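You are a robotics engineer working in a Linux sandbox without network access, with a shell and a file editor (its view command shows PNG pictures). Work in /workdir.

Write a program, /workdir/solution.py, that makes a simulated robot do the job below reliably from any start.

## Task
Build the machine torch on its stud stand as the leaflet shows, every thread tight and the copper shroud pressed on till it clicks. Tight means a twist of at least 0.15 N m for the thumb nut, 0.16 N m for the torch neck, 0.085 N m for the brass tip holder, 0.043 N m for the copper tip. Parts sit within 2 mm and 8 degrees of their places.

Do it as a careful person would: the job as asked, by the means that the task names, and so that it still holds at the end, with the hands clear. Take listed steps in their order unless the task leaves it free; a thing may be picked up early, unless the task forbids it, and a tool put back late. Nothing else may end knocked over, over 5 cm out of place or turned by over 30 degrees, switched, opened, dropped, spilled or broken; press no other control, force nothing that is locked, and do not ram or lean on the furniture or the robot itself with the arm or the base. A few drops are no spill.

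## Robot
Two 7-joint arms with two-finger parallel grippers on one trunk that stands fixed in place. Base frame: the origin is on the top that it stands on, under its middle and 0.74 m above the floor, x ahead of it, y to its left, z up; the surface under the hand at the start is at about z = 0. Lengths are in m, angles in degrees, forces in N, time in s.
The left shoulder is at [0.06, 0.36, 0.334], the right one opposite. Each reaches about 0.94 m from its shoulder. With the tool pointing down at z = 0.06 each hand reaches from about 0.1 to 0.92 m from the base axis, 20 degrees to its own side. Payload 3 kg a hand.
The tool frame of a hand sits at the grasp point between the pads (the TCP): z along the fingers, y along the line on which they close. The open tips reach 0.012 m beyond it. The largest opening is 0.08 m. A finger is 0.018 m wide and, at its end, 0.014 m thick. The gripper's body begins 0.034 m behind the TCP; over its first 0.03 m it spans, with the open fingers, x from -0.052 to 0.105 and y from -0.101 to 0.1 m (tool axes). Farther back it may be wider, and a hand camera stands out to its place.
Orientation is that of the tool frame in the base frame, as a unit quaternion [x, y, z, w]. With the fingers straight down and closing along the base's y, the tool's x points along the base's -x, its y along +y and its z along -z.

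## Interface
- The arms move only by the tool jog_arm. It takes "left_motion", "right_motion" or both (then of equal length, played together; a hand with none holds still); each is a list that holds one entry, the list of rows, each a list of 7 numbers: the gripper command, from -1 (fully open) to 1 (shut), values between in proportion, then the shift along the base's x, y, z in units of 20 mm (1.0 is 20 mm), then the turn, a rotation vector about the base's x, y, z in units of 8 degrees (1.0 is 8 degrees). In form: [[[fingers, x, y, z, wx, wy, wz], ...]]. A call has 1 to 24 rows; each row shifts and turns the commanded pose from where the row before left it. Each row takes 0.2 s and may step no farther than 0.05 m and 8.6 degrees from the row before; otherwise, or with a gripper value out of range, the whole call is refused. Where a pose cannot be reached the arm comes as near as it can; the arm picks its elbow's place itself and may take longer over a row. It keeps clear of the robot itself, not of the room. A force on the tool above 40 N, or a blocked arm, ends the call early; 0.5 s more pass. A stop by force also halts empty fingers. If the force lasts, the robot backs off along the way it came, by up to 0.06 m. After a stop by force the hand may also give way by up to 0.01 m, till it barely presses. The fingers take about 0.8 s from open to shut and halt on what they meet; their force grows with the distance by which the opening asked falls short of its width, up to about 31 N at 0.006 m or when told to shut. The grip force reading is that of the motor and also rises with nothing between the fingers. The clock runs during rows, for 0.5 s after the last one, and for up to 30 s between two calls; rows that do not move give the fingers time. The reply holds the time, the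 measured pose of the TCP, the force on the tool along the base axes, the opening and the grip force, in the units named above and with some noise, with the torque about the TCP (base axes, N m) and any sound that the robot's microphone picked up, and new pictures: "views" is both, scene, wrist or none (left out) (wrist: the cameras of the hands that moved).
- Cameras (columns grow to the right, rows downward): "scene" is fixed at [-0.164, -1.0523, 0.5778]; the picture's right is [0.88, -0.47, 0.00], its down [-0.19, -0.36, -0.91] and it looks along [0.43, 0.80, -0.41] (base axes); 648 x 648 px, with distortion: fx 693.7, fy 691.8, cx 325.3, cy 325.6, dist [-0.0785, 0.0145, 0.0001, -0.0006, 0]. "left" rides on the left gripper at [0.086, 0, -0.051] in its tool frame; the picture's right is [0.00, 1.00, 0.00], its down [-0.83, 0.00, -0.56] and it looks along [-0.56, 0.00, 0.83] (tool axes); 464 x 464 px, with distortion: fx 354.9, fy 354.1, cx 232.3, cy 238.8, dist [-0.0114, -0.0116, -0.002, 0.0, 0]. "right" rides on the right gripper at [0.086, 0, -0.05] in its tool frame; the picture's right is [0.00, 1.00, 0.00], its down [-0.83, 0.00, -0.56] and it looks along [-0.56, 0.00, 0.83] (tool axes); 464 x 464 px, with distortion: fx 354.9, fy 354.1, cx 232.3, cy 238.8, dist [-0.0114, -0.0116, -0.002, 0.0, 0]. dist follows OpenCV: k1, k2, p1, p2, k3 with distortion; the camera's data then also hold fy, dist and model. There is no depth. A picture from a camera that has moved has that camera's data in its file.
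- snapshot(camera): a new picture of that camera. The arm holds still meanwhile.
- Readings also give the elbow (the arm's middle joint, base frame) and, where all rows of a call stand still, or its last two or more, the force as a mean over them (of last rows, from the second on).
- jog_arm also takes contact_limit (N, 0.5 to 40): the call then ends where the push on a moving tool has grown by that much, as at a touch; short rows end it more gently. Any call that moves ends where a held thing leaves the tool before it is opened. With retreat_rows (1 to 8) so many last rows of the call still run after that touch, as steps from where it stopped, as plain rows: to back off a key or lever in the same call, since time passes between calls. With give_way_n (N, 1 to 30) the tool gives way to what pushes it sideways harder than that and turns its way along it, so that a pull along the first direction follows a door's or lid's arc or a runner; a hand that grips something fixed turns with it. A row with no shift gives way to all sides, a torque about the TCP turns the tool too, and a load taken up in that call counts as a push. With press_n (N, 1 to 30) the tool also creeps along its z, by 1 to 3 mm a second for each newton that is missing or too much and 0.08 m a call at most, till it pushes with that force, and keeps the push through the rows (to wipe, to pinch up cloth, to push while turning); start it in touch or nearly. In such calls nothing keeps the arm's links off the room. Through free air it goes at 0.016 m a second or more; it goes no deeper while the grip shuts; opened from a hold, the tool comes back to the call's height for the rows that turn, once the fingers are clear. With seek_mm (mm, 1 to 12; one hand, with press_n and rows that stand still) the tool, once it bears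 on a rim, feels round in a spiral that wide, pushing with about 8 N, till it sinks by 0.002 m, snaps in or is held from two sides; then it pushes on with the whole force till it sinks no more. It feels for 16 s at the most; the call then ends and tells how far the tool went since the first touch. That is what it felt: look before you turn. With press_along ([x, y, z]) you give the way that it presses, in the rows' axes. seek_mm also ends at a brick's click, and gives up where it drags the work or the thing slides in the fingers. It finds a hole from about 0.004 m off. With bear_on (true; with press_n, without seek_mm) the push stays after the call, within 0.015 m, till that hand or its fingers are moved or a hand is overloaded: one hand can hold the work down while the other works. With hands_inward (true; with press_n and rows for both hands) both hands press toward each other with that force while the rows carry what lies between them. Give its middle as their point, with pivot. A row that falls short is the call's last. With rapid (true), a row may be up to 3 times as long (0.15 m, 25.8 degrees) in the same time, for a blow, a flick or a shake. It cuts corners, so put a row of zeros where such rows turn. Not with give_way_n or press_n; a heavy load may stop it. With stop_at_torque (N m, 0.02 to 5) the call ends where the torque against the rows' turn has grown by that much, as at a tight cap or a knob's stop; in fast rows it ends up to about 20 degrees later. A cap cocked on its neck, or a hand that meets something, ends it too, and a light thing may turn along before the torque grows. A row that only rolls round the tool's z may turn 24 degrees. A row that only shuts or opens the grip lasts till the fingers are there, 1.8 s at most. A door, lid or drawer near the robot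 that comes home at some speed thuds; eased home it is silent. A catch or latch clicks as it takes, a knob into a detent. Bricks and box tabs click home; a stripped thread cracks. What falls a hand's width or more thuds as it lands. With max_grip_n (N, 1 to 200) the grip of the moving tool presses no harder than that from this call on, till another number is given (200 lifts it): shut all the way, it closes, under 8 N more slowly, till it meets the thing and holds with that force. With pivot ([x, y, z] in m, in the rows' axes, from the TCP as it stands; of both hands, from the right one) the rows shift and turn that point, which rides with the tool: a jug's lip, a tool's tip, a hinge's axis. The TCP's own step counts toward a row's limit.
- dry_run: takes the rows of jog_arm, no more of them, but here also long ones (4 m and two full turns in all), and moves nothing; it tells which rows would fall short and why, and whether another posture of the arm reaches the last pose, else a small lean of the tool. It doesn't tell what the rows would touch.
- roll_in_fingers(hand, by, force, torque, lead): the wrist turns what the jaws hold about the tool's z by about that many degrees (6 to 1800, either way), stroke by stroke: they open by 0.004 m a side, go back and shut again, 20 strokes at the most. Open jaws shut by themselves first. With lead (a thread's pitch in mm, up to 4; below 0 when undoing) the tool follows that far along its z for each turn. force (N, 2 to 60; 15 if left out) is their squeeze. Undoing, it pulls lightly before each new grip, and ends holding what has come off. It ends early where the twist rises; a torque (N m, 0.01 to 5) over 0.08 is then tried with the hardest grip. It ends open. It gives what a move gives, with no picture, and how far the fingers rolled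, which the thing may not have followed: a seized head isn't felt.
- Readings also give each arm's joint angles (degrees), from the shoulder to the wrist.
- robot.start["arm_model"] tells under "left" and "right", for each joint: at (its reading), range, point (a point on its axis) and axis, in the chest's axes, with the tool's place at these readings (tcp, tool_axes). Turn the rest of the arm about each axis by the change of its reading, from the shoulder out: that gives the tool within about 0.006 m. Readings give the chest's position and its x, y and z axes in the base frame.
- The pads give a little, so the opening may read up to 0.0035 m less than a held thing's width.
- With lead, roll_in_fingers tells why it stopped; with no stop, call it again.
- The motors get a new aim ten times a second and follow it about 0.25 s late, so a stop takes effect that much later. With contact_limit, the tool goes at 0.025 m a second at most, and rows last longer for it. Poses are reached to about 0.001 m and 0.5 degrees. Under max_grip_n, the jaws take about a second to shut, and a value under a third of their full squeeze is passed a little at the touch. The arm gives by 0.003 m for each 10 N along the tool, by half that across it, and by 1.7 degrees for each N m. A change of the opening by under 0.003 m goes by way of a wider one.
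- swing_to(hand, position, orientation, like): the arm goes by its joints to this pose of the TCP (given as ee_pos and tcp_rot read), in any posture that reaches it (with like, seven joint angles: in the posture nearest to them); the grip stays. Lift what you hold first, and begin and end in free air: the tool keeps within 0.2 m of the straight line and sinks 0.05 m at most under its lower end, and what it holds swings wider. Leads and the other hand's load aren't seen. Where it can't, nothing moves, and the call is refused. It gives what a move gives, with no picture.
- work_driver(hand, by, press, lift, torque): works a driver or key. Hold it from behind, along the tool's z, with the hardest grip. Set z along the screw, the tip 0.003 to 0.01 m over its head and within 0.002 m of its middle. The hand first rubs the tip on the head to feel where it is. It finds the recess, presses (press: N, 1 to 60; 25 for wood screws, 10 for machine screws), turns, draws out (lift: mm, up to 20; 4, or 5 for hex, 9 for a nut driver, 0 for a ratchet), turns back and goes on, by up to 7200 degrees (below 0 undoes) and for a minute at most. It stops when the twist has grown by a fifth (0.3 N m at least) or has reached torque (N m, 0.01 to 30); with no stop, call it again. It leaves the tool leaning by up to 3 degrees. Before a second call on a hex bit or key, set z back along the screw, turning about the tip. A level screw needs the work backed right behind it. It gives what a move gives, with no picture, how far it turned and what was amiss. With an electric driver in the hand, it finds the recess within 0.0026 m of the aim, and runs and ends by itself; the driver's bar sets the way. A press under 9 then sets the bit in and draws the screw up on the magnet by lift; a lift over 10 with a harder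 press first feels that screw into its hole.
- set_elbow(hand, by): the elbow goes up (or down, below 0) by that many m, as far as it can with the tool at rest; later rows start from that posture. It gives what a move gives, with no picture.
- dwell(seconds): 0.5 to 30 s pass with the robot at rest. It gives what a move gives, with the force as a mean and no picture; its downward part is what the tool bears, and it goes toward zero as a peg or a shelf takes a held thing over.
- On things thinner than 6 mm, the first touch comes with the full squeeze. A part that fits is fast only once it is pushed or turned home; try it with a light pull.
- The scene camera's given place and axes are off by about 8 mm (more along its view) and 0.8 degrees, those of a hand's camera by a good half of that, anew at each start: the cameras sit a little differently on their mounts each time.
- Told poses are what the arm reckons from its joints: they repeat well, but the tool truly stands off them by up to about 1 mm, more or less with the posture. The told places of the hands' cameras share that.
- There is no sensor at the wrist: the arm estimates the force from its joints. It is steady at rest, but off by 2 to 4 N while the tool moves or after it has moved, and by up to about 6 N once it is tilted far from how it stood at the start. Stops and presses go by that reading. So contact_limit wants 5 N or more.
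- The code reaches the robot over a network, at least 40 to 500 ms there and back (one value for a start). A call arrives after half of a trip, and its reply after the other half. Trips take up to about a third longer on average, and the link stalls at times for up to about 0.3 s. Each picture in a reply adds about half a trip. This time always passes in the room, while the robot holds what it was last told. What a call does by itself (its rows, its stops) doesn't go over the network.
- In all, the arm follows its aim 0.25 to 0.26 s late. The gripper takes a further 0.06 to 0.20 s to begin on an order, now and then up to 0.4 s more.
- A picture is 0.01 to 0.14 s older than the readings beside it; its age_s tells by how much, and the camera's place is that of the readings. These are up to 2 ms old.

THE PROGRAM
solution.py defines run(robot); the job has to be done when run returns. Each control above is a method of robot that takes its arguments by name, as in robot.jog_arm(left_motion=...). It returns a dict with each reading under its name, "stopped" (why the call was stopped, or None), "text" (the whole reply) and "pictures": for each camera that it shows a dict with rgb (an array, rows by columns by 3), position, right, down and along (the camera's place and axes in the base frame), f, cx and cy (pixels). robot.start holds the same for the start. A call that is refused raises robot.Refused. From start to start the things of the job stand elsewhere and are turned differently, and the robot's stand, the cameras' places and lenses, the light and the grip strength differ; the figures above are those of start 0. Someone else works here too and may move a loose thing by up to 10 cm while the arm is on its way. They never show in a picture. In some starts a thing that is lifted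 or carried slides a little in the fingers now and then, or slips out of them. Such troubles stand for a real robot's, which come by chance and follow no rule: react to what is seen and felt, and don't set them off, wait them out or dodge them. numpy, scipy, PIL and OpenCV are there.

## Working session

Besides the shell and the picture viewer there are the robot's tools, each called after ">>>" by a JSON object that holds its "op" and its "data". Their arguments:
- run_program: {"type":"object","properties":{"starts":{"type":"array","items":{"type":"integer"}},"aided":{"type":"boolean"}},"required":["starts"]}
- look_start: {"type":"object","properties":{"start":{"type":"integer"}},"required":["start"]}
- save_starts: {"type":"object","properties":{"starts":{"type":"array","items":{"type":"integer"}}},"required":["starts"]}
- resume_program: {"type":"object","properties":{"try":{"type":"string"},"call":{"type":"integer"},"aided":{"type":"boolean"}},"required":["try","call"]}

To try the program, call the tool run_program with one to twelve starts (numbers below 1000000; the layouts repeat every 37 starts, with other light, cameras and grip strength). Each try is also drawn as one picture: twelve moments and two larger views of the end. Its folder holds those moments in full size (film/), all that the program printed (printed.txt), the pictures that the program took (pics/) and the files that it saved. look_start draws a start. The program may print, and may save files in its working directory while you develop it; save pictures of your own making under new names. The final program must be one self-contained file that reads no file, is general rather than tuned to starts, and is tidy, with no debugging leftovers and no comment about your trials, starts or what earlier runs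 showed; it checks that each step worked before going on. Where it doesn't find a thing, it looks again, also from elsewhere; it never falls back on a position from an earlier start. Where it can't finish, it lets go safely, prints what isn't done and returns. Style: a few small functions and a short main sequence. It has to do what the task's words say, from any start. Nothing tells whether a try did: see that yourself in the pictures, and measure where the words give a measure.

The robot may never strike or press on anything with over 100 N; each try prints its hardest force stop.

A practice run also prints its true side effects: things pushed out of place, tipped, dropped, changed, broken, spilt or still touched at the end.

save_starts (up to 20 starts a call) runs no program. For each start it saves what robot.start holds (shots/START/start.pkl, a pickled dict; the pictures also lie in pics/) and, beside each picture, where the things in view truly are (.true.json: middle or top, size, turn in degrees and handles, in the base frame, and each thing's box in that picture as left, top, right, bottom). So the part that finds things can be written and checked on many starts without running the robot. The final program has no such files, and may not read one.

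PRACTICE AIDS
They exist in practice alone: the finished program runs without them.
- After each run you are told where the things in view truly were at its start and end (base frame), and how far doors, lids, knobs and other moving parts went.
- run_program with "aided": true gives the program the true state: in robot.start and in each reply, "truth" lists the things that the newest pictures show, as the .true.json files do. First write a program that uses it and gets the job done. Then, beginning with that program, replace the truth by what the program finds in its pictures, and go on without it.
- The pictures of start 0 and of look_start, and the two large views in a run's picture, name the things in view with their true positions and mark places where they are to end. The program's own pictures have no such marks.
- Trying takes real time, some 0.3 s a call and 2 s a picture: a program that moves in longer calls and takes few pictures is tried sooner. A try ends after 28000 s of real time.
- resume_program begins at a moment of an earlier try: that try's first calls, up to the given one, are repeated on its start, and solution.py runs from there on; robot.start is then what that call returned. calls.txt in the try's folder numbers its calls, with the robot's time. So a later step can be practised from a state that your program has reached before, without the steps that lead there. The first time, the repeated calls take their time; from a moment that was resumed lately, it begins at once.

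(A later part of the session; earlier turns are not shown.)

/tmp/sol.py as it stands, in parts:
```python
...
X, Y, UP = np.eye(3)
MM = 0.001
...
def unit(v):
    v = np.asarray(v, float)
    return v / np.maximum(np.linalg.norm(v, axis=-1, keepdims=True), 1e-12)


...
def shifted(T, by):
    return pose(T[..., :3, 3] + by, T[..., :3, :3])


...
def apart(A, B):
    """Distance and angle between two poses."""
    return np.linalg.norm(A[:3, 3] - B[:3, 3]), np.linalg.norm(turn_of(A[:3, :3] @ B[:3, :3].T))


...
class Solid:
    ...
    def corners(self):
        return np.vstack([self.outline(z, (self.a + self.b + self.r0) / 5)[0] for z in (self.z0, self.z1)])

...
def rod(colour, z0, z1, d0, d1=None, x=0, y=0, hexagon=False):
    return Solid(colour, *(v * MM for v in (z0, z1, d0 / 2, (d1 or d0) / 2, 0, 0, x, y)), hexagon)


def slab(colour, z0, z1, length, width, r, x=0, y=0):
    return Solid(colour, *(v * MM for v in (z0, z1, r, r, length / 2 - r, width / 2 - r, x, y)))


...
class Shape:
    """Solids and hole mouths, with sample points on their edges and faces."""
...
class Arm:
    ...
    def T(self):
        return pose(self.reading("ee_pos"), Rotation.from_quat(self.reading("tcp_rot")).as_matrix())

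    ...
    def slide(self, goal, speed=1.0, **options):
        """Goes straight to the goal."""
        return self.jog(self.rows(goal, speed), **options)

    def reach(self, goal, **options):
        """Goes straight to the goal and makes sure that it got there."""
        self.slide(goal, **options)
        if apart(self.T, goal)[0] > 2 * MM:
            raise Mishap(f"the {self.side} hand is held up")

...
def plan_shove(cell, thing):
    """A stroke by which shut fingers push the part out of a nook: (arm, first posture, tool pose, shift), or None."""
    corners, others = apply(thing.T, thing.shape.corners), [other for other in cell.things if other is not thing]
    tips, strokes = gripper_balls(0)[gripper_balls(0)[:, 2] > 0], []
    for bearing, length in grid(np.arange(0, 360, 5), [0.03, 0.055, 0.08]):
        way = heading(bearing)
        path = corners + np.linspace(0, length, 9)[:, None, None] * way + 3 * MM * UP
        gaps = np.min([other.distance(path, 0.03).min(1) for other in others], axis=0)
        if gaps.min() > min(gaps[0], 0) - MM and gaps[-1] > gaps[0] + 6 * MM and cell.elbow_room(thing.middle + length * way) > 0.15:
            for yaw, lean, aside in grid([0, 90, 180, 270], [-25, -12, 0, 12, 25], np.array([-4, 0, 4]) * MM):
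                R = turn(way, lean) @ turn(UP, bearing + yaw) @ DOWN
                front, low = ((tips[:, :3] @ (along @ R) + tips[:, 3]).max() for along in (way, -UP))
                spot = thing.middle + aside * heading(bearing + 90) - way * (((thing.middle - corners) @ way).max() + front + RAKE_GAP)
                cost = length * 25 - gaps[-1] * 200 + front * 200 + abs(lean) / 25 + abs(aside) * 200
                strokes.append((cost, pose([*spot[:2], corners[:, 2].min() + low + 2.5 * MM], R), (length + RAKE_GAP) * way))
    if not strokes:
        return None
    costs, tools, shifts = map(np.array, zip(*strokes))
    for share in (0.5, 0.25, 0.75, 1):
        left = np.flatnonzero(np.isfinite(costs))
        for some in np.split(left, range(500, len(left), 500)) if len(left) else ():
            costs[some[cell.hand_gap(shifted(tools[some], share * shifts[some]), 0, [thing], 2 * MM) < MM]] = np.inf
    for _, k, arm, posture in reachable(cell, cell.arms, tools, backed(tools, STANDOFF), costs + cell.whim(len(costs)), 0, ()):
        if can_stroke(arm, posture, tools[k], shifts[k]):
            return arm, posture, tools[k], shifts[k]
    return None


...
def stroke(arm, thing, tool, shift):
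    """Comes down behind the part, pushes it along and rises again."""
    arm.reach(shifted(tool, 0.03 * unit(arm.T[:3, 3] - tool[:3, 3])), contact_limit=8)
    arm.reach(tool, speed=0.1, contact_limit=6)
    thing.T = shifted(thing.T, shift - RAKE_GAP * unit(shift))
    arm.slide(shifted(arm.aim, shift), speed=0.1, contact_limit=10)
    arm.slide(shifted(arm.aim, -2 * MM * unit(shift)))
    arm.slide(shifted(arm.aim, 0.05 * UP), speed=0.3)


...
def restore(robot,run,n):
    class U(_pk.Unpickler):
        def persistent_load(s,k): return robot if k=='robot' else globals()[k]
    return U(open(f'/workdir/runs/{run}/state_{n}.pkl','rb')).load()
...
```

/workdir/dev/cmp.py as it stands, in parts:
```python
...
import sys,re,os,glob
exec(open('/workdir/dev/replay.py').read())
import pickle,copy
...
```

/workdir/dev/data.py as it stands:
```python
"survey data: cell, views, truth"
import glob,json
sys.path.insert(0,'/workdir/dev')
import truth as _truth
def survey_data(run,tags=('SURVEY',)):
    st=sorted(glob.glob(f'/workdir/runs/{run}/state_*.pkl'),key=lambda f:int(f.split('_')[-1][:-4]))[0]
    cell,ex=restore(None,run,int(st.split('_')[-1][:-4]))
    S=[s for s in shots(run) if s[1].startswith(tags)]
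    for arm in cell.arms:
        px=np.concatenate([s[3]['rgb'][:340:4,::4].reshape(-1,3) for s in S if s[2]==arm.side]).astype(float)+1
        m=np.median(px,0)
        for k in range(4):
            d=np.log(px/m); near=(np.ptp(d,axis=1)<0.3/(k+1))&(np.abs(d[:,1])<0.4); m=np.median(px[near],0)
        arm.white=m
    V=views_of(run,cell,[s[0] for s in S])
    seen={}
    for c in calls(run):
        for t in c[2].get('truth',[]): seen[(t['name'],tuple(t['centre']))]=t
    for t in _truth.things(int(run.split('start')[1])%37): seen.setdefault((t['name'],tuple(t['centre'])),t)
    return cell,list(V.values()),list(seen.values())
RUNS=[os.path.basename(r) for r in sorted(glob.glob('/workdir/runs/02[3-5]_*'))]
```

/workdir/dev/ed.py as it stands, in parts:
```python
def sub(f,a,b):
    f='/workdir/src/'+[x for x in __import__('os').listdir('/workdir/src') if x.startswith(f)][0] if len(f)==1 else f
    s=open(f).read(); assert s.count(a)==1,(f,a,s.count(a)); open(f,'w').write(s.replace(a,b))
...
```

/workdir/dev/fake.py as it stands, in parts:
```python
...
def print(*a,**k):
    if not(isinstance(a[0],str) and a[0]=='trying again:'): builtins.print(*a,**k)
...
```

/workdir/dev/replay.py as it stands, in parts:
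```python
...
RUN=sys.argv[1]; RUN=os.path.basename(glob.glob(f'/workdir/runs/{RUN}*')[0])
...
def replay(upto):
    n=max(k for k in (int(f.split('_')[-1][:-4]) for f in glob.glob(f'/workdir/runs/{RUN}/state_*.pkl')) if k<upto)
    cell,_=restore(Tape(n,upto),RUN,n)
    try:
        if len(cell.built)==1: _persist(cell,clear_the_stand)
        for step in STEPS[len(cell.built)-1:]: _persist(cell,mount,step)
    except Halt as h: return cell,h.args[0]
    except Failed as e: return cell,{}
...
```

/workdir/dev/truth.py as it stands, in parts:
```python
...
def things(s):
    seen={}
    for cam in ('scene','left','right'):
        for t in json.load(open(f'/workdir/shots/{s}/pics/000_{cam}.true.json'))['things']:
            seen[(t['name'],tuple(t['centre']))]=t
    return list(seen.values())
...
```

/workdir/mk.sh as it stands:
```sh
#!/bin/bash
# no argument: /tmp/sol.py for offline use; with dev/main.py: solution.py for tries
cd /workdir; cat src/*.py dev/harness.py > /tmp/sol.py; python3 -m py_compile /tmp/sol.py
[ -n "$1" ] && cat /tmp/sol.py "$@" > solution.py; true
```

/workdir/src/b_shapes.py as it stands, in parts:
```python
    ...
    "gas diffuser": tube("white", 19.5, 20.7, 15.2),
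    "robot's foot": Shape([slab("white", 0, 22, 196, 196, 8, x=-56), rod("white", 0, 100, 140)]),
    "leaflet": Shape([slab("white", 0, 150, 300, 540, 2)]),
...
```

```bash
cd /workdir; cat dev/ed.py; cat dev/why.py; cat dev/replay.py; cat dev/fk.sh; cat dev/f.sh; ls dev runs | tr '\n' ' '
```

```text
def sub(f,a,b):
    f='/workdir/src/'+[x for x in __import__('os').listdir('/workdir/src') if x.startswith(f)][0] if len(f)==1 else f
    s=open(f).read(); assert s.count(a)==1,(f,a,s.count(a)); open(f,'w').write(s.replace(a,b))
def put(f,start,end,new):
    "replaces from start up to (not including) end"
    f='/workdir/src/'+[x for x in __import__('os').listdir('/workdir/src') if x.startswith(f)][0]
    s=open(f).read(); assert s.count(start)==1,(f,start,s.count(start)); i=s.index(start); j=s.index(end,i+1) if end else len(s); open(f,'w').write(s[:i]+new+s[j:])
import os; os.environ['NORUN']='1'
exec(open('/workdir/dev/fake.py').read())
def topmap(cell,px=0.0022):
    xs,ys=np.arange(0.62,-0.06,-px),np.arange(0.66,-0.66,-px); im=np.full((len(xs),len(ys),3),200,'uint8')
    C={'blue':(150,90,40),'red':(0,0,220),'copper':(40,90,190),'brass':(40,170,190),'yellow':(0,230,255),'steel':(150,140,140),'white':(255,255,255),'black':(30,30,30)}
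    L=[(apply(t.T,s.corners),s) for t in cell.things for s in t.shape.solids]
    for P,s in sorted(L,key=lambda a:a[0][:,2].max()):
        xy=np.column_stack([(0.66-P[:,1])/px,(0.62-P[:,0])/px]).round().astype(np.int32); h=cv2.convexHull(xy)
        cv2.fillConvexPoly(im,h,C[s.colour]); cv2.polylines(im,[h],True,(0,0,0),1)
    return im
def advance(cell,n):
    "pretend the first n steps are done"
    for step in STEPS[:n]:
        t=max([t for t in cell.loose if t.kind==step.kind],key=lambda t:t.score); t.T=step.pose(cell); cell.built.append(t)
def why(cell,thing,seats):
    kind=thing.kind; poses=thing.T@symmetries(kind); skip=[thing]
    print(kind,(thing.middle*1000).round(),'tilt',round(angle(thing.axis,UP)),'r',[round(np.linalg.norm((thing.middle-a.foot)[:2]),3) for a in cell.arms],'bottom',round(thing.box[0][2]*1000,1))
    o=holds(kind)[(tilt_of(poses[:,None]@holds(kind)['T'])<50).any(0)]
    d=placing_holds(cell,kind,o,seats,skip) if seats is not None else o
    print(' options',len(o),'direct',len(d),np.unique(d['pitch']),'takers',len(taking_holds(cell,kind,seats,skip)) if seats is not None else '')
    for name,oo in (('direct',d),('any',o)):
        tools=(poses[:,None]@oo['T']).reshape(-1,4,4); ok=(tilt_of(tools)<=50)&(apply(tools,[[-0.009,0,0.012],[0.009,0,0.012]])[...,2].min(1)>=0)
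        tools=tools[ok]
        if not len(tools): print('  ',name,'none'); continue
        room=np.isfinite(hand_room(cell,tools,opening_for(kind),skip)); tools=tools[room]
        s=f'  {name}: tilt ok {ok.sum()} room {room.sum()}'
        tools=tools[::1+len(tools)//600]
        for a in cell.arms:
            if len(tools):
                i,Q=a.chain.postures(tools); w=a.ways_in(tools,backed(tools,STANDOFF),opening_for(kind))[0]
                g=a.robot_gap(Q,opening_for(kind),a.other.rest(thing.middle)).max()*1000 if len(Q) else 0
                s+=f' | {a.side} ik {len(set(i))} gap {g:.0f} ways {len(set(w))}'
        print(s)
"replay(run, upto): runs the run's own code on its recorded replies; gives the frames at that call"
import sys,pickle,time,os,glob,types; sys.path.insert(0,'/workdir/dev')
from load import *
__name__='<run_path>'
sys.modules['<run_path>']=types.ModuleType('x')
RUN=sys.argv[1]; RUN=os.path.basename(glob.glob(f'/workdir/runs/{RUN}*')[0])
_p=f'/workdir/runs/{RUN}/solution.py' if os.path.exists(f'/workdir/runs/{RUN}/solution.py') and not os.environ.get('NEW') else '/tmp/sol.py'
exec(compile(open(_p).read(),_p,'exec'))
exec(open('/workdir/dev/viz.py').read())
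class Halt(BaseException): pass
CALLS={c[3]:c for c in calls(RUN)}
REF={}
_n=0
for l in open(f'/workdir/runs/{RUN}/log.txt'):
    m=re.match(r'#(\d+) ',l)
    if m: _n=int(m.group(1))
    elif l.startswith('#- '): REF[_n]=REF.get(_n,0)+1
class Tape:
    class Refused(Exception): pass
    def __init__(s,n,upto): s.n=n; s.upto=upto; s.ref=dict(REF)
    def note(s,*a): pass
    def __getattr__(s,name):
        def call(**kw):
            if s.n>=s.upto:
                f=sys._getframe(1); F={}
                while f: F.setdefault(f.f_code.co_name,dict(f.f_locals)); f=f.f_back
                raise Halt(F)
            if s.ref.get(s.n): s.ref[s.n]-=1; raise s.Refused('x')
            s.n+=1; c=CALLS[s.n]; assert c[0]==name,(s.n,c[0],name); return c[2]
        return call
def replay(upto):
    n=max(k for k in (int(f.split('_')[-1][:-4]) for f in glob.glob(f'/workdir/runs/{RUN}/state_*.pkl')) if k<upto)
    cell,_=restore(Tape(n,upto),RUN,n)
    try:
        if len(cell.built)==1: _persist(cell,clear_the_stand)
        for step in STEPS[len(cell.built)-1:]: _persist(cell,mount,step)
    except Halt as h: return cell,h.args[0]
    except Failed as e: return cell,{}
def truth(n,kind=''):
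    return [(t['name'],np.array(t['centre'])*1000) for t in CALLS[n][2].get('truth',[]) if kind in t['name']]
#!/bin/bash
cd /workdir; ./mk.sh; export OMP_NUM_THREADS=1
python3 dev/fake.py $1 > /tmp/f1 2>&1 & python3 dev/fake.py $2 > /tmp/f2 2>&1; wait; cat /tmp/f1 /tmp/f2 | cut -c1-${3:-420}
f () 
{ 
    awk -v a=$2 -v b=$3 '/^#[0-9]+ /{n=substr($1,2)+0} n>=a&&n<=b' runs/$1/log.txt | sed -e "s/jog_arm //; s/'\(left\|right\)_motion': /\1 /; s/ rt=[0-9]*//; s/ t=None//; s/{'camera': '\([a-z]*\)'}/\1/; s/'//g; s/{stops so far[^}]*}//" | cut -c1-${4:-250}
}
dev: at.py cmp.py cols.py cons.py cover.py crops.py data.py dbg.py dbg2.py dims.py dims2.py e1.py e2.py e3.py e4.py e5.py e6.py e7.py e8.py e9.py ed.py f.sh fake.py fk.sh harness.py inhand.py lg.sh lib0.py load.py lowrate.py main.py mont.py nutc.py nutf.py off.py parts.py refus.py replay.py sh.py tf.sh tfind.py tm.py truth.py viz.py why.py x.py  runs: 004_start1 005_start1 006_start3 006_start33 007_start24 008_start24 009_start24 010_start24 011_start24 012_start24 013_start24 014_start24 015_start24 016_start24 017_start24 018_start24 019_start24 020_start0 020_start1 020_start10 020_start27 020_start31 020_start34 020_start35 020_start8 021_start24 022_start24 023_start0 023_start1 023_start10 023_start11 023_start2 023_start3 023_start4 023_start5 023_start6 023_start7 023_start8 023_start9 024_start12 024_start13 024_start14 024_start16 024_start17 024_start19 024_start20 024_start21 024_start23 024_start26 024_start27 024_start29 025_start15 025_start18 025_start22 025_start24 025_start25 025_start30 025_start31 025_start32 025_start33 025_start34 025_start35 025_start36 026_start24 027_start24 028_start39 028_start40 028_start42 028_start43 028_start44 028_start45 028_start46 028_start51 028_start53 028_start54 028_start70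 028_start71 029_start37 029_start48 029_start76 029_start82 
```

```bash
cd /workdir; grep -av "^#" runs/029_start48/log.txt | cut -c1-200 | head -90; ls runs/029_start48 runs/029_start82 | tr '\n' ' '
```

```text
CHECKPOINT clear_the_stand  cpu=36 94
  THING leaflet 0.0 [ 657.4 -224.7   92.5] 120 <41 40 -41 t120/0>
  THING robot's foot 0.0 [ 59.9 359.8  50. ] 0 
  THING robot's foot 0.0 [  59.9 -360.2   50. ] 0 
  THING stand 0.91 [ 289.6 -180.1   42.9] 0 
  THING neck board 1.01 [ 301.3 -417.    10.8] 0 
  THING plate board 0.53 [341.7  69.8  12.2] 0 
  THING insulating plate 0.71 [259.4  15.4  22.2] 0 <-1 0 -1 t0/0>
  THING spring housing 0.68 [490.4 122.8   7.3] 0 <-1 1 -1 t0/0>
  THING neck plate 0.6 [405.7 -46.3  24. ] 13 <1 -0 -2 t13/13>
  THING copper shroud 0.62 [ 398.1 -191.    28.3] 0 <0 0 -1 t0/0>
  THING torch neck 0.45 [ 255.6 -435.    53.6] 0 <-0 -0 -1 t0/0>
  THING insulator ring 0.73 [ 155.  -106.     3.9] 0 <-1 -0 -1 t0/0>
  THING die spring 0.62 [414.   81.3  22.7] 3 <-0 0 -1 t3/0>
  THING gas diffuser 0.61 [ 227.1 -154.9    9.3] 0 <-1 0 -1 t0/0>
  THING brass tip holder 0.6 [ 221.3 -264.9   11.9] 0 <-1 0 -0 t0/0>
  THING die spring 0.57 [ 429.2 -152.    12. ] 0 <15 -233 -12 t0/0>
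  THING die spring 0.56 [316.1 221.7  12.8] 0 <-1 1 1 t0/0>
  THING thumb nut 0.56 [ 402.9 -463.4   17.8] 2 <1 1 -2 t2/0>
  THING thumb nut 0.51 [ 406.4 -267.3    7.1] 0 <-1 -0 -1 t0/0>
  THING die spring 0.45 [393.2 264.   12.1] 0 <-1 1 0 t0/0>
  THING copper tip 0.36 [293.3 -85.1   4.8] 90 <-1 -0 -0 t90/90>
ASIDE brass tip holder [ 0.221 -0.265  0.012]
   refresh brass tip holder True 0.53 [ 221.3 -264.9   11. ] [ 0.  -0.  -0.9] 0 <-1 0 -1 t0/0>
PICK brass tip holder left 1.9 -10.0 [-0.7  0.  21.9] 10
   home_in 0.65 0.9 [-0.2  0.1 -0.7] [ 0.  -0.   0.2] <-1 0 -2 t0/0>
   home_in 0.7 0.93 [-0.3  0.  -0.5] [0.  0.  0.8] <-1 0 -1 t0/0>
   check_grip 0.9 0.91 [ 0.   0.6 -0. ] [ 0.   0.6 -0. ] -0.5  <-1 -1 -2 t0/0>
ASIDE copper tip [ 0.293 -0.085  0.005]
   refresh copper tip True 0.43 [293.5 -84.9   3.1] [ 0.2  0.2 -1.8] 90 <-0 0 -2 t90/90>
ASIDE copper tip [ 0.294 -0.085  0.003]
MISHAP the hands have no room for the copper tip
ASIDE copper tip [ 0.294 -0.085  0.003]
   refresh copper tip True 0.48 [293.5 -85.4   2.9] [-0.  -0.5 -0.2] 90 <-1 -0 -2 t90/90>
ASIDE copper tip [ 0.293 -0.085  0.003]
MISHAP the hands have no room for the copper tip
ASIDE copper tip [ 0.293 -0.085  0.003]
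   refresh copper tip True 0.5 [293.6 -85.    3.1] [0.1 0.5 0.2] 90 <-0 0 -2 t90/90>
ASIDE copper tip [ 0.294 -0.085  0.003]
MISHAP the hands have no room for the copper tip
ASIDE copper tip [ 0.294 -0.085  0.003]
   refresh copper tip True 0.44 [293.7 -85.1   3. ] [ 0.1 -0.1 -0.1] 90 <-0 -0 -2 t90/90>
ASIDE copper tip [ 0.294 -0.085  0.003]
MISHAP the hands have no room for the copper tip
ASIDE copper tip [ 0.294 -0.085  0.003]
   refresh copper tip True 0.51 [293.6 -85.    3. ] [-0.2  0.   0. ] 90 <-0 -0 -2 t90/90>
   refresh gas diffuser False 0.56 [ 227.3 -154.6    8.8] [ 0.2  0.2 -0.5] 0 <-1 0 -1 t0/0>
ASIDE copper tip [ 0.294 -0.085  0.003]
MISHAP the hands have no room for the copper tip
ASIDE copper tip [ 0.294 -0.085  0.003]
   refresh copper tip True 0.42 [293.6 -85.1   2.8] [ 0.  -0.1 -0.2] 90 <-0 -0 -2 t90/90>
   refresh gas diffuser False 0.52 [ 227.3 -154.6    8.7] [ 0.  -0.  -0.1] 0 <-1 0 -1 t0/0>
ASIDE copper tip [ 0.294 -0.085  0.003]
MISHAP the hands have no room for the copper tip
ASIDE copper tip [ 0.294 -0.085  0.003]
   refresh copper tip True 0.47 [293.7 -85.1   2.8] [ 0.1 -0.  -0.1] 90 <-0 -0 -2 t90/90>
   refresh gas diffuser False 0.49 [ 227.3 -155.     8.6] [-0.1 -0.3 -0.2] 0 <-1 0 -1 t0/0>
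ASIDE copper tip [ 0.294 -0.085  0.003]
MISHAP the hands have no room for the copper tip
ASIDE copper tip [ 0.294 -0.085  0.003]
   refresh copper tip True 0.44 [293.8 -85.1   2.9] [0.1 0.1 0.1] 93 <-0 -0 -2 t93/90>
   refresh gas diffuser False 0.53 [ 227.3 -155.     8.5] [ 0.  -0.1 -0.1] 0 <-1 -0 -2 t0/0>
ASIDE copper tip [ 0.294 -0.085  0.003]
MISHAP the hands have no room for the copper tip
ASIDE copper tip [ 0.294 -0.085  0.003]
   refresh copper tip True 0.4 [293.8 -85.2   2.8] [-0.  -0.1 -0.1] 92 <-0 -0 -2 t92/90>
   refresh gas diffuser False 0.66 [ 227.1 -155.5    8.2] [-0.1 -0.4 -0.2] 0 <-1 -0 -2 t0/0>
ASIDE copper tip [ 0.294 -0.085  0.003]
MISHAP the hands have no room for the copper tip
ASIDE copper tip [ 0.294 -0.085  0.003]
   refresh copper tip True 0.5 [293.6 -85.2   2.9] [-0.2 -0.   0.1] 90 <-0 -0 -2 t90/90>
   refresh gas diffuser False 0.69 [ 227.2 -155.4    8.2] [ 0.1  0.  -0. ] 0 <-1 -0 -2 t0/0>
ASIDE copper tip [ 0.294 -0.085  0.003]
MISHAP the hands have no room for the copper tip
ASIDE copper tip [ 0.294 -0.085  0.003]
   refresh copper tip True 0.55 [293.4 -85.3   2.8] [-0.2 -0.1 -0.1] 90 <-1 -0 -2 t90/90>
   refresh gas diffuser False 0.66 [ 227.  -155.4    8.3] [-0.2  0.   0. ] 0 <-1 -0 -2 t0/0>
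ASIDE copper tip [ 0.293 -0.085  0.003]
MISHAP the hands have no room for the copper tip
ASIDE copper tip [ 0.293 -0.085  0.003]
   refresh copper tip True 0.47 [293.4 -85.2   2.8] [ 0.   0.1 -0. ] 90 <-1 -0 -2 t90/90>
   refresh gas diffuser False 0.66 [ 227.  -155.4    8.1] [-0.   0.  -0.1] 0 <-1 -0 -2 t0/0>
ASIDE copper tip [ 0.293 -0.085  0.003]
MISHAP the hands have no room for the copper tip
END cpu=361
runs/029_start48: calls.pkl calls.txt film film.png log.txt pics printed.txt solution.py state_94.pkl  runs/029_start82: calls.pkl calls.txt film film.png log.txt pics printed.txt solution.py state_128.pkl state_184.pkl state_226.pkl state_276.pkl state_316.pkl state_358.pkl state_407.pkl state_457.pkl state_610.pkl state_94.pkl 
```

```bash
cd /workdir; cat > /tmp/e.py <<'E'
exec(open('/workdir/dev/ed.py').read())
sub('d','''        self.slide(goal, **options)
        if apart(self.T, goal)[0] > 2 * MM:
''','''        if not self.slide(goal, **options)["stopped"] and 1.2 * MM < apart(self.T, goal)[0] < 5 * MM:
            self.aim = self.T
            self.slide(goal, **options)
        if apart(self.T, goal)[0] > 2.5 * MM:
''')
sub('g','''    arm.reach(shifted(tool, 0.03 * unit(arm.T[:3, 3] - tool[:3, 3])), contact_limit=8)
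    arm.reach(tool, speed=0.1, contact_limit=6)
''','''    arm.reach(shifted(tool, 0.03 * unit(arm.T[:3, 3] - tool[:3, 3])), contact_limit=12)
    arm.reach(tool, speed=0.1, contact_limit=10)
''')
sub('g','''    arm.slide(shifted(arm.aim, shift), speed=0.1, contact_limit=10)
''','''    arm.slide(shifted(arm.aim, shift), speed=0.1, contact_limit=12)
''')
sub('f','corners[:, 2].min() + low + 2.5 * MM','max(corners[:, 2].min(), 0) + low + 2.5 * MM')
E
python3 /tmp/e.py; ./mk.sh; cat dev/off.py; cat > /tmp/t.py <<'E'
import sys,os; os.environ['NEW']='1'; sys.argv=['x','029_start48']
exec(open('/workdir/dev/replay.py').read())
cell,_=restore(None,RUN,94)
for a in cell.arms: print(a.side, a.q)
tip=[t for t in cell.things if t.kind=='copper tip'][0]
h=[t for t in cell.things if t.kind=='brass tip holder'][0]; cell.things.remove(h)
for dz in (0,-0.002):
    t=replace(tip); t.T=shifted(tip.T,dz*UP); cell.things=[x for x in cell.things if x.kind!='copper tip']+[t]
    t0=time.time(); p=plan_shove(cell,t); print(dz, None if p is None else (p[0].side,p[1].round(),p[2][:3,3],p[3]), time.time()-t0)
E
python3 /tmp/t.py
```

```text
"offline access to solution.py and saved states"
import sys,runpy,pickle,time,os; sys.path.insert(0,'/workdir/dev')
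from load import *
__name__='<run_path>'
import types; sys.modules['<run_path>']=types.ModuleType('x')
_s=os.environ.get('SOL','/tmp/sol.py'); exec(compile(open(_s).read(),_s,'exec'))
exec(open('/workdir/dev/viz.py').read())
note=print
def views_of(run,cell,ns=None):
    out={}
    for n,tag,side,p,rd in shots(run):
        if ns is None or n in ns:
            cell.readings.update(rd); arm=[a for a in cell.arms if a.side==side][0]
            cell.call=lambda *a,**k:{'pictures':{side:p}}
            out[n]=look(arm); out[n].tool=arm.T; out[n].gap=arm.gap
    del cell.call
    return out
left [ 35.8  25.2   2.4 113.3  30.9  92.6  24.6]
right [-48.1   9.9  -2.2 120.2   0.4  49.7  24.2]
0 ('right', array([  8.,   5.,  41., 162.,  44.,   7., -85.]), array([ 0.3266, -0.0851,  0.0159]), array([-0.06,  0.  ,  0.  ])) 0.6000814437866211
-0.002 ('left', array([  67.,   21.,    1.,  129.,   -7.,   41., -197.]), array([ 0.2601, -0.0811,  0.0159]), array([0.085, 0.   , 0.   ])) 0.5990006923675537
```

```bash
cd /workdir; cat > /tmp/e.py <<'E'
exec(open('/workdir/dev/ed.py').read())
sub('b','''Shape([slab("white", 0, 22, 196, 196, 8, x=-56), rod("white", 0, 100, 140)])''','''Shape([slab("white", 0, 22, 196, 196, 8, x=-56), rod("white", 0, 100, 140)])''')
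E
grep -a "RAKE\|check_grip" runs/029_start37/log.txt | cut -c1-200 | head -30; grep -an "RAKE" runs/029_start37/log.txt | cut -c1-100; cat dev/fake.py | head -120
```

```text
   check_grip 0.71 0.71 [-0.  -0.   0.2] [-0.  -0.   0.2] -0.2  <1 0 -1 t0/0>
RAKE thumb nut right [  0.  -1.  -1. 162.  -3.  73.   2.] [27. 59.  0.] 35 55
   check_grip 0.69 0.7 [0.  0.3 0.4] [0.1 0.2 0.3] -0.1  <-0 0 -1 t35/35>
   check_grip 0.77 0.85 [ 0.  -0.2 -0.6] [ 0.1 -0.2 -0.7] -0.0  <-0 -0 0 t0/1>
RAKE thumb nut left [68. 57.  1. 66. 45. 73. 80.] [27. 59.  0.] 35 44
   check_grip 0.71 0.82 [-0.7 -0.4 -0.9] [-0.5 -0.5 -1.1] -0.3  <1 0 -1 t35/35>
   check_grip 0.7 0.69 [-0.1 -0.4 -0.1] [-0.2 -0.5 -0. ] 0.0  <1 0 -1 t0/0>
RAKE thumb nut right [  4.  -0.  -4. 162.  -3.  73.   2.] [27. 59.  0.] 35 55
   check_grip 0.68 0.69 [-0.   0.6 -0.2] [-0.2  0.5 -0. ] 0.1  <-0 0 -1 t35/35>
   check_grip 0.35 0.78 [ 0.3  0.2 -0.2] [-3.   0.3 -1.1] -7.6 TURNED <-1 -0 -2 t27/27>
   check_grip 0.78 0.8 [-0.2  0.1 -0.1] [-0.3  0.1 -0. ] 0.0  <1 -0 -1 t0/0>
RAKE thumb nut right [ 23.  -4.   1. 165.   5.  72.  23.] [30. 17.  0.] 35 53
   check_grip 0.84 0.84 [-0.3  0.2  0.2] [-0.4  0.2  0.3] 0.1  <-0 0 -1 t35/35>
   check_grip 0.79 0.79 [ 0.1 -0.7  0.4] [ 0.2 -0.7  0.2] -0.2  <1 -1 0 t0/0>
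RAKE thumb nut left [ 43.  43.  37. 104.   4.  39. -53.] [34.  9.  0.] 35 27
   check_grip 0.12 0.12 [-0.1  0.3 -1.5] [ 0.   0.3 -0.6] 2.0  <-5 -3 5 t35/14>
   check_grip 0.69 0.71 [-0.3  0.   0.3] [-0.4  0.1  0.4] -0.1  <1 -0 -0 t0/1>
RAKE thumb nut right [ 38.  -2.   2. 163.  -2.  72. -22.] [35.  0.  0.] 35 53
   check_grip 0.62 0.69 [-0.5 -0.1  0.2] [-0.5  0.  -0. ] -0.7  <-0 -0 -1 t35/35>
   check_grip 0.29 0.68 [ 0.3  0.1 -0. ] [-2.8  0.7 -2. ] -10.2 TURNED <0 -0 1 t27/28>
   check_grip 0.27 0.31 [-0.1  0.2  0.1] [0.  0.1 0.3] 1.9  <0 -0 -1 t0/0>
   check_grip 0.32 0.6 [-0.   0.1 -0.5] [ 0.2 -0.7 -2.3] 4.8 TURNED <-1 -0 1 t5/0>
   check_grip 0.71 0.71 [0.  0.1 0.3] [0.  0.2 0.4] 0.1  <0 -1 0 t4/5>
   check_grip 0.8 0.8 [-0.  -0.3  0.8] [ 0.  -0.3  0.8] 0.1  <0 0 -0 t0/0>
   check_grip 0.78 0.77 [-0.   1.2  1. ] [0.1 0.7 0.1] -0.9  <1 -1 -1 t0/0>
   check_grip 0.72 0.74 [-0.   0.1  1.1] [0.2 0.1 1.2] 0.4  <1 -1 -1 t0/0>
   check_grip 0.76 0.77 [-0.   0.9  1. ] [0.1 0.9 1.1] 0.2  <1 -1 -1 t0/0>
   check_grip 0.76 0.78 [-0.   0.7  0.9] [0.  0.6 1. ] 0.2  <1 -1 -0 t0/0>
   check_grip 0.79 0.8 [-0.   0.3  1.1] [0.1 0.3 1.3] 0.6  <1 -1 -1 t0/0>
   check_grip 0.6 0.53 [-0.   0.5  0.8] [0.1 0.5 1.1] 0.8  <1 -1 -1 t0/0>
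163:RAKE thumb nut right [  0.  -1.  -1. 162.  -3.  73.   2.] [27. 59.  0.] 35 55
228:RAKE thumb nut left [68. 57.  1. 66. 45. 73. 80.] [27. 59.  0.] 35 44
337:RAKE thumb nut right [  4.  -0.  -4. 162.  -3.  73.   2.] [27. 59.  0.] 35 55
399:RAKE thumb nut right [ 23.  -4.   1. 165.   5.  72.  23.] [30. 17.  0.] 35 53
466:RAKE thumb nut left [ 43.  43.  37. 104.   4.  39. -53.] [34.  9.  0.] 35 27
615:RAKE thumb nut right [ 38.  -2.   2. 163.  -2.  72. -22.] [35.  0.  0.] 35 53
exec(open('/workdir/dev/off.py').read()); exec(open('/workdir/dev/data.py').read())
import traceback
VERB=os.environ.get('V')
LOG=[]
def note(*a):
    s=' '.join(str(x) for x in a)
    if VERB and not s.startswith('   '): print(f'[{time.process_time()-T0:.0f}]',s,flush=True)
    LOG.append(a)
import builtins
def print(*a,**k):
    if not(isinstance(a[0],str) and a[0]=='trying again:'): builtins.print(*a,**k)
class FakeRobot:
    class Refused(Exception): pass
    def __init__(s,cell): s.cell=cell; s.width=0; s.n=0; s.swings=0
    def out(s,arm,q,gap=None):
        T=arm.chain.forward(q)[0][0]; r={arm.side+'_joint angles':q,arm.side+'_ee_pos':T[:3,3],arm.side+'_tcp_rot':Rotation.from_matrix(T[:3,:3]).as_quat(),'stopped':None,'text':'',arm.side+'_moment':[0,0,0]}
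        if gap is not None: r[arm.side+'_finger_gap']=gap
        s.n+=1; return r
    def swing_to(s,hand,position,like,orientation):
        s.swings+=1; return s.out([a for a in s.cell.arms if a.side==hand][0],np.array(like))
    def jog_arm(s,left_motion=None,right_motion=None,**o):
        arm=s.cell.arms[left_motion is None]; T=arm.aim; q=arm.q
        for r in (left_motion or right_motion)[0]:
            T=nudged(T,np.r_[np.array(r[1:4])*0.02,np.radians(np.array(r[4:])*8)])
            Q,ok=arm.chain.solve(T[None],q[None],5); q=Q[0]
        if not ok[0]: note('SHORT',arm.side,q.round(),sys._getframe(3).f_code.co_name,sys._getframe(4).f_code.co_name)
        g=arm.robot_gap(q)[0]
        if g<0.011 and sys._getframe(4).f_code.co_name not in('home_in','grip','let_go') and not all(a.T[2,3]>0.1 and np.linalg.norm(a.T[:3,3]-a.other.T[:3,3])<0.15 for a in s.cell.arms): note('GUARD',round(g*1000),sys._getframe(4).f_code.co_name)
        return {**s.out(arm,q,max(0.04*(1-r[0]),s.width if r[0]>0.99 else 0)),'heard':'snap','text':'' if ok[0] else 'out of reach'}
class FV:
    def outline(s,*a): return [1]
def look(arm): return FV()
def refresh(*a): pass
def track(t,*a): return Thing(t.kind,t.T.copy(),1)
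fit=track
def rate(*a): return 1
def off_truth(*a): return ''
def check_placed(*a): pass
_grip=grip
def grip(arm,thing,width): arm.cell.robot.width=width; _grip(arm,thing,width)
def lower(arm,seat,entry): arm.slide(seat@inv(arm.load.T)); return True
def sink(arm,seat,force): arm.slide(seat@inv(arm.load.T))
def _rd(s): s.heights=[0.003]
Screwing.run_down=_rd; Screwing.tighten=lambda s:None
def survey(*a): return []
def load_layout(st):
    run=[r for r in RUNS if r.endswith('start'+st)][0]
    n=sorted(int(f.split('_')[-1][:-4]) for f in glob.glob(f'/workdir/runs/{run}/state_*.pkl'))[0]
    old,_=restore(None,run,n); R=type('R',(),{'start':old.readings}); cell=Cell(R); cell.robot=FakeRobot(cell)
    K,TR=pickle.load(open(f'/workdir/known_fake/{st}.pkl','rb')); cell.things=[Thing(*k) for k in K]
    for t in cell.things:
        if 'holder' in t.kind: t.T=t.T@pose(R=turn(UP,30))
    FIX={'9':('thumb nut',0,[0.35,-0.246,0]),'11':('thumb nut',1,[0.407,-0.267,0]),'19':('thumb nut',1,[0.464,-0.204,0]),'15':('insulator ring',None,[0.184,-0.554,0]),'23':('die spring',3,None)}
    if st in FIX:
        k,i,p=FIX[st]
        if i is not None: t=[t for t in cell.things if t.kind==k][i]; cell.things.remove(t)
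        cell.things.append(Thing(k,pose(p if p else t.middle*[1,1,0]+[0,0,0.012]),0.5))
    if st=='23': cell.things.append(Thing('plate board',pose([0.345,0.46,0],turn(UP,-90))))
    if st=='34': t=[t for t in cell.things if t.kind=='thumb nut'][1]; t.T=pose([0.408,-0.009,0.0])
    cell.built=[t for t in cell.things if t.kind=='stand']
    return cell
if __name__!='x' and not os.environ.get('NORUN'):
  for st in sys.argv[1].split(','):
    cell=load_layout(st); T0=time.process_time(); LOG.clear(); res='ok'
    import builtins
    try:
        persist(cell,clear_the_stand)
        for step in STEPS: persist(cell,mount,step)
    except Failed as e: res=f'FAILED {step.kind if len(cell.built)>1 else ""} {e}'
    except Exception: traceback.print_exc(); res='CRASH'
    ev=[]
    for a in LOG:
        if a[0]=='PICK' and (a[3]>7 or a[4]): ev.append(f'{a[1].split()[-1]}:{a[3]}/p{a[4]:.0f}/t{a[6]}')
        elif a[0] in('ASIDE',): ev.append('ASIDE-'+a[1].split()[-1])
        elif a[0]=='MISHAP' and str(a[1]) not in ev: ev.append(str(a[1]))
        elif a[0]=='RAKE': ev.append(' '.join(map(str,a)))
        elif a[0]=='HANDOVER': ev.append('HO')
        elif a[0] in('SHORT','GUARD'): ev.append(' '.join(map(str,a)))
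    print(st,res,f'{time.process_time()-T0:.0f}s calls {cell.robot.n} swings {cell.robot.swings}',' '.join(ev),flush=True)
```

```bash
cd /workdir; . dev/f.sh; awk 'NR>=163 && NR<=172 || NR>=228 && NR<=236 || NR>=337 && NR<=350 || NR>=399 && NR<=408 || NR>=466 && NR<=476 || NR>=615 && NR<=630' runs/029_start37/log.txt | sed -e "s/jog_arm //; s/'\(left\|right\)_motion': /\1 /; s/ rt=[0-9]*//; s/'//g; s/{stops so far[^}]*}//" | cut -c1-230; grep -a "THING thumb" runs/029_start37/log.txt
```

```text
RAKE thumb nut right [  0.  -1.  -1. 162.  -3.  73.   2.] [27. 59.  0.] 35 55
#127 t=None snapshot {camera: right}   
   check_grip 0.69 0.7 [0.  0.3 0.4] [0.1 0.2 0.3] -0.1  <-0 0 -1 t35/35>
#128 t=220.9 {right 2x[1.0, -0.334, -0.02, -0.681, 0.001, -0.002, -0.001], contact_limit: 8} p=[0.2088, -0.3704, 0.0979] F=[0.7, 0.5, -6.2] M=[-0.1, 0.35, 0.26] g=0.0262 29.0N STOP 2 (right hand): TOUCH  
#129 t=221.7 {right 1x[1, 0, 0, 0, 0, 0, 0]} p=[0.2088, -0.3704, 0.0983] F=[0.0, 0.6, -5.1] M=[-0.08, 0.2, 0.19] g=0.0262 28.5N   
MISHAP the right hand is held up
#130 t=223.4 swing_to right[0, -6, -1, 165, -3, 76, 2] p=[0.2086, -0.3711, 0.1388] F=[1.9, 1.9, -4.7] M=[-0.18, 0.39, 0.16] g=0.0262 28.5N   
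#131 t=225.1 swing_to right[16, 0, 1, 154, -20, 43, -27] p=[0.4099, -0.2825, 0.1195] F=[1.5, -1.0, -4.2] M=[-0.01, 0.12, 0.09] g=0.0262 28.2N   
#132 t=227.3 {right 3x[1.0, -0.016, -0.028, -0.618, -0.0, 0.0, -0.0], contact_limit: 8} p=[0.4091, -0.2849, 0.0823] F=[0.5, -0.9, -2.5] M=[-0.12, 0.01, 0.14] g=0.0262 29.1N   
#133 t=228.6 {right 3x[1.0, 0.0, 0.0, -0.116, -0.0, 0.0, -0.0], contact_limit: 6} p=[0.409, -0.285, 0.0753] F=[1.4, -0.1, -3.4] M=[-0.11, 0.23, 0.05] g=0.0262 28.5N   
RAKE thumb nut left [68. 57.  1. 66. 45. 73. 80.] [27. 59.  0.] 35 44
#179 t=None snapshot {camera: left}   
   check_grip 0.71 0.82 [-0.7 -0.4 -0.9] [-0.5 -0.5 -1.1] -0.3  <1 0 -1 t35/35>
#180 t=325.0 {left 1x[1.0, -0.382, -0.065, -1.142, -0.001, 0.001, 0.001], contact_limit: 8} p=[0.2055, -0.3679, 0.1094] F=[0.6, 0.2, -1.5] M=[0.06, -0.24, -0.03] g=0.0263 28.1N STOP 1 (left hand): TOUCH  
#181 t=325.9 {left 1x[1, 0, 0, 0, 0, 0, 0]} p=[0.2048, -0.3684, 0.1103] F=[1.9, 0.7, -1.5] M=[0.08, -0.14, -0.1] g=0.0263 28.1N   
MISHAP the left hand is held up
#182 t=328.6 swing_to left[60, 49, 0, 66, 5, 74, 28] p=[0.4086, -0.2816, 0.1737] F=[0.0, 1.6, -4.5] M=[0.01, 0.06, -0.09] g=0.0263 27.7N   
#183 t=329.5 swing_to left[60, 52, 0, 67, 5, 70, 28] p=[0.4086, -0.2825, 0.1344] F=[-0.5, 0.1, -3.3] M=[0.08, 0.18, 0.12] g=0.0263 28.1N   
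#184 t=332.4 {left 4x[1.0, -0.003, 0.002, -0.675, 0.0, 0.0, -0.0], contact_limit: 8} p=[0.4082, -0.2819, 0.0802] F=[0.2, 0.2, -2.0] M=[0.03, 0.21, 0.1] g=0.0263 27.9N   
RAKE thumb nut right [  4.  -0.  -4. 162.  -3.  73.   2.] [27. 59.  0.] 35 55
#250 t=None snapshot {camera: right}   
   check_grip 0.68 0.69 [-0.   0.6 -0.2] [-0.2  0.5 -0. ] 0.1  <-0 0 -1 t35/35>
#251 t=465.4 {right 1x[1.0, -0.681, -0.039, -1.311, 0.003, 0.003, -0.004], contact_limit: 8} p=[0.2073, -0.3702, 0.0956] F=[3.9, 1.2, -4.1] M=[-0.21, 0.36, 0.39] g=0.0262 28.3N   
#252 t=468.0 {right 10x[1.0, -0.07, -0.006, -0.133, 0.0, 0.0, 0.0], contact_limit: 6} p=[0.1927, -0.3708, 0.0679] F=[1.1, 1.4, -5.0] M=[-0.09, 0.4, 0.46] g=0.0262 28.4N   
#253 t=473.1 {right 22x[1.0, 0.062, 0.134, 0.0, 0.0, -0.0, 0.0], contact_limit: 10} p=[0.2193, -0.3115, 0.0678] F=[-1.7, 0.2, -4.7] M=[-0.09, -0.03, 0.22] g=0.0262 28.1N   
#254 t=474.0 {right 1x[1.0, -0.042, -0.091, 0.0, 0.0, -0.0, 0.0]} p=[0.2182, -0.3131, 0.0677] F=[2.5, 2.5, -6.3] M=[-0.13, 0.51, 0.34] g=0.0262 28.1N   
#255 t=475.9 {right 6x[1.0, 0.0, 0.0, 0.417, 0.0, 0.0, 0.0]} p=[0.2177, -0.3133, 0.1178] F=[2.0, 0.5, -7.1] M=[-0.11, 0.64, 0.03] g=0.0262 27.7N   
#256 t=None snapshot {camera: right}   
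   check_grip 0.35 0.78 [ 0.3  0.2 -0.2] [-3.   0.3 -1.1] -7.6 TURNED <-1 -0 -2 t27/27>
#257 t=478.1 swing_to right[6, -5, -1, 146, 17, 63, 24] p=[0.4138, -0.2857, 0.1853] F=[0.5, -1.0, -3.8] M=[-0.05, 0.14, -0.09] g=0.0262 27.6N   
#258 t=479.2 swing_to right[6, 1, -1, 147, 19, 57, 22] p=[0.4142, -0.2861, 0.1445] F=[0.4, 0.6, -2.2] M=[-0.2, 0.15, 0.21] g=0.0262 28.1N   
#259 t=482.4 {right 5x[1.0, -0.044, 0.025, -0.62, 0.0, 0.0, 0.0], contact_limit: 8} p=[0.4093, -0.2833, 0.0827] F=[1.7, 0.0, -3.3] M=[-0.05, 0.25, 0.15] g=0.0262 28.2N   
#260 t=483.6 {right 3x[1.0, 0.0, 0.0, -0.113, -0.0, 0.0, 0.0], contact_limit: 6} p=[0.4096, -0.2833, 0.0759] F=[0.1, 0.6, -3.3] M=[-0.15, 0.01, 0.09] g=0.0262 28.2N   
RAKE thumb nut right [ 23.  -4.   1. 165.   5.  72.  23.] [30. 17.  0.] 35 53
#300 t=None snapshot {camera: right}   
   check_grip 0.84 0.84 [-0.3  0.2  0.2] [-0.4  0.2  0.3] 0.1  <-0 0 -1 t35/35>
#301 t=543.7 {right 1x[1.0, -0.595, -0.199, -1.258, -0.001, -0.001, 0.002], contact_limit: 8} p=[0.1889, -0.2874, 0.1114] F=[0.6, 1.6, -5.1] M=[-0.29, 0.36, 0.28] g=0.0265 28.1N STOP 1 (right hand): TOUCH  
#302 t=544.6 {right 1x[1, 0, 0, 0, 0, 0, 0]} p=[0.1889, -0.2874, 0.1117] F=[2.7, 2.0, -6.2] M=[-0.4, 0.47, 0.15] g=0.0265 28.8N   
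MISHAP the right hand is held up
#303 t=546.1 swing_to right[23, -11, 1, 166, 5, 78, 23] p=[0.1888, -0.2866, 0.1526] F=[2.2, 0.8, -6.2] M=[-0.16, 0.49, 0.17] g=0.0265 28.2N   
#304 t=547.6 swing_to right[12, -3, 0, 144, 4, 58, 8] p=[0.4358, -0.2742, 0.1812] F=[-1.0, 2.0, -2.4] M=[-0.35, -0.1, 0.06] g=0.0265 28.5N   
#305 t=548.7 swing_to right[12, 3, 0, 145, 5, 52, 8] p=[0.4348, -0.2738, 0.1406] F=[-1.0, -0.7, -1.8] M=[-0.02, -0.08, 0.11] g=0.0265 28.6N   
#306 t=551.7 {right 4x[1.0, -0.025, -0.0, -0.722, -0.0, 0.0, 0.0], contact_limit: 8} p=[0.4333, -0.2743, 0.0834] F=[2.4, 0.4, -3.5] M=[-0.21, 0.25, 0.23] g=0.0265 28.5N   
RAKE thumb nut left [ 43.  43.  37. 104.   4.  39. -53.] [34.  9.  0.] 35 27
#354 t=None snapshot {camera: left}   
   check_grip 0.12 0.12 [-0.1  0.3 -1.5] [ 0.   0.3 -0.6] 2.0  <-5 -3 5 t35/14>
MISHAP the torch neck has shifted in the fingers
#355 t=649.2 swing_to left[33, 30, 43, 113, 10, 44, -57] p=[0.1852, -0.2437, 0.1858] F=[-0.4, -0.1, -1.6] M=[0.15, -0.09, -0.05] g=0.0265 28.6N   
#356 t=651.3 swing_to left[63, 50, 0, 76, -12, 55, -80] p=[0.4237, -0.2862, 0.1071] F=[-0.8, 1.1, -3.0] M=[-0.18, 0.1, -0.02] g=0.0265 28.2N   
#357 t=653.4 {left 3x[1.0, 0.004, 0.002, -0.553, 0.0, 0.0, 0.0], contact_limit: 8} p=[0.4239, -0.2867, 0.0743] F=[-0.1, 1.8, -3.3] M=[-0.1, 0.05, 0.0] g=0.0265 28.5N   
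#358 t=654.7 {left 3x[1.0, 0.0, 0.0, -0.109, -0.0, 0.0, -0.0], contact_limit: 6} p=[0.4242, -0.2867, 0.0679] F=[-0.5, 0.7, -3.2] M=[-0.09, 0.02, 0.05] g=0.0265 28.1N   
#359 t=657.0 {left 8x[1.0, 0.0, 0.0, -0.048, -0.0, -0.0, -0.0], contact_limit: 6} p=[0.4243, -0.287, 0.0646] F=[0.2, 1.0, -1.1] M=[-0.09, 0.06, 0.14] g=0.0265 28.1N STOP 8 (left hand): TOUCH  
#360 t=657.9 {left 1x[1, 0, 0, 0, 0, 0, 0]} p=[0.4243, -0.287, 0.0646] F=[0.4, 0.9, -1.0] M=[-0.09, 0.06, 0.14] g=0.0265 27.8N   
#361 t=659.0 {left 1x[0.06, 0.0, 0.0, 0.0, 0.0, 0.0, 0.0]} p=[0.4243, -0.287, 0.0646] F=[0.1, 1.2, -0.6] M=[-0.08, 0.08, 0.13] g=0.0374 0.1N   
RAKE thumb nut right [ 38.  -2.   2. 163.  -2.  72. -22.] [35.  0.  0.] 35 53
#443 t=None snapshot {camera: right}   
   check_grip 0.62 0.69 [-0.5 -0.1  0.2] [-0.5  0.  -0. ] -0.7  <-0 -0 -1 t35/35>
#444 t=843.9 {right 1x[1.0, -0.453, -0.417, -1.263, -0.004, -0.0, 0.004], contact_limit: 8} p=[0.1798, -0.2688, 0.0969] F=[4.6, 2.2, -3.1] M=[-0.22, 0.46, 0.23] g=0.0262 27.9N   
#445 t=846.6 {right 10x[1.0, -0.05, -0.044, -0.135, -0.0, 0.0, -0.0], contact_limit: 6} p=[0.1692, -0.2776, 0.0689] F=[2.1, 0.8, -4.3] M=[-0.2, 0.46, 0.33] g=0.0262 28.1N   
#446 t=849.7 {right 12x[1.0, 0.146, 0.0, 0.0, -0.0, 0.0, -0.0], contact_limit: 10} p=[0.2042, -0.2782, 0.0693] F=[0.7, -1.5, -5.3] M=[-0.31, 0.37, 0.16] g=0.0262 27.4N   
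#447 t=850.6 {right 1x[1.0, -0.1, 0.0, 0.0, -0.0, 0.0, -0.0]} p=[0.2025, -0.2775, 0.0689] F=[1.1, -1.0, -5.5] M=[-0.23, 0.3, 0.04] g=0.0262 27.8N   
#448 t=852.5 {right 6x[1.0, 0.0, 0.0, 0.417, -0.0, 0.0, -0.0]} p=[0.2023, -0.2777, 0.1189] F=[1.1, 0.9, -6.7] M=[-0.54, 0.41, 0.2] g=0.0262 27.8N   
#449 t=None snapshot {camera: right}   
   check_grip 0.29 0.68 [ 0.3  0.1 -0. ] [-2.8  0.7 -2. ] -10.2 TURNED <0 -0 1 t27/28>
#450 t=854.5 swing_to right[35, -10, 1, 163, -5, 80, -24] p=[0.2033, -0.2773, 0.1591] F=[3.0, -1.5, -5.6] M=[-0.13, 0.57, -0.1] g=0.0262 28.0N   
#451 t=856.2 swing_to right[21, -5, 1, 153, -37, 51, -39] p=[0.4239, -0.2769, 0.165] F=[-0.2, -1.0, -4.4] M=[-0.25, 0.06, 0.0] g=0.0262 28.1N   
#452 t=857.3 swing_to right[21, 1, 1, 152, -42, 45, -34] p=[0.4233, -0.2765, 0.1248] F=[1.7, -0.2, -1.1] M=[-0.01, 0.23, 0.09] g=0.0262 28.3N   
#453 t=859.7 {right 3x[1.0, 0.004, -0.106, -0.71, -0.0, -0.0, -0.0], contact_limit: 8} p=[0.4241, -0.2825, 0.0824] F=[1.7, -0.9, -2.4] M=[-0.06, 0.18, 0.18] g=0.0262 27.1N   
#454 t=861.0 {right 3x[1.0, 0.0, 0.0, -0.114, -0.0, 0.0, -0.0], contact_limit: 6} p=[0.4237, -0.2826, 0.0758] F=[1.8, -0.5, -2.6] M=[-0.13, 0.3, 0.11] g=0.0262 27.9N   
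#455 t=863.0 {right 8x[1.0, 0.0, 0.0, -0.048, -0.0, -0.0, -0.0], contact_limit: 6} p=[0.424, -0.2829, 0.0716] F=[0.8, 0.2, -0.9] M=[-0.21, 0.21, 0.18] g=0.0262 27.8N STOP 7 (right hand): TOUCH  
  THING thumb nut 0.49 [ 247.4 -367.9   18.8] 0 <0 0 -1 t0/0>
  THING thumb nut 0.44 [ 167.3 -347.1    7. ] 0 <0 1 -1 t0/0>
```

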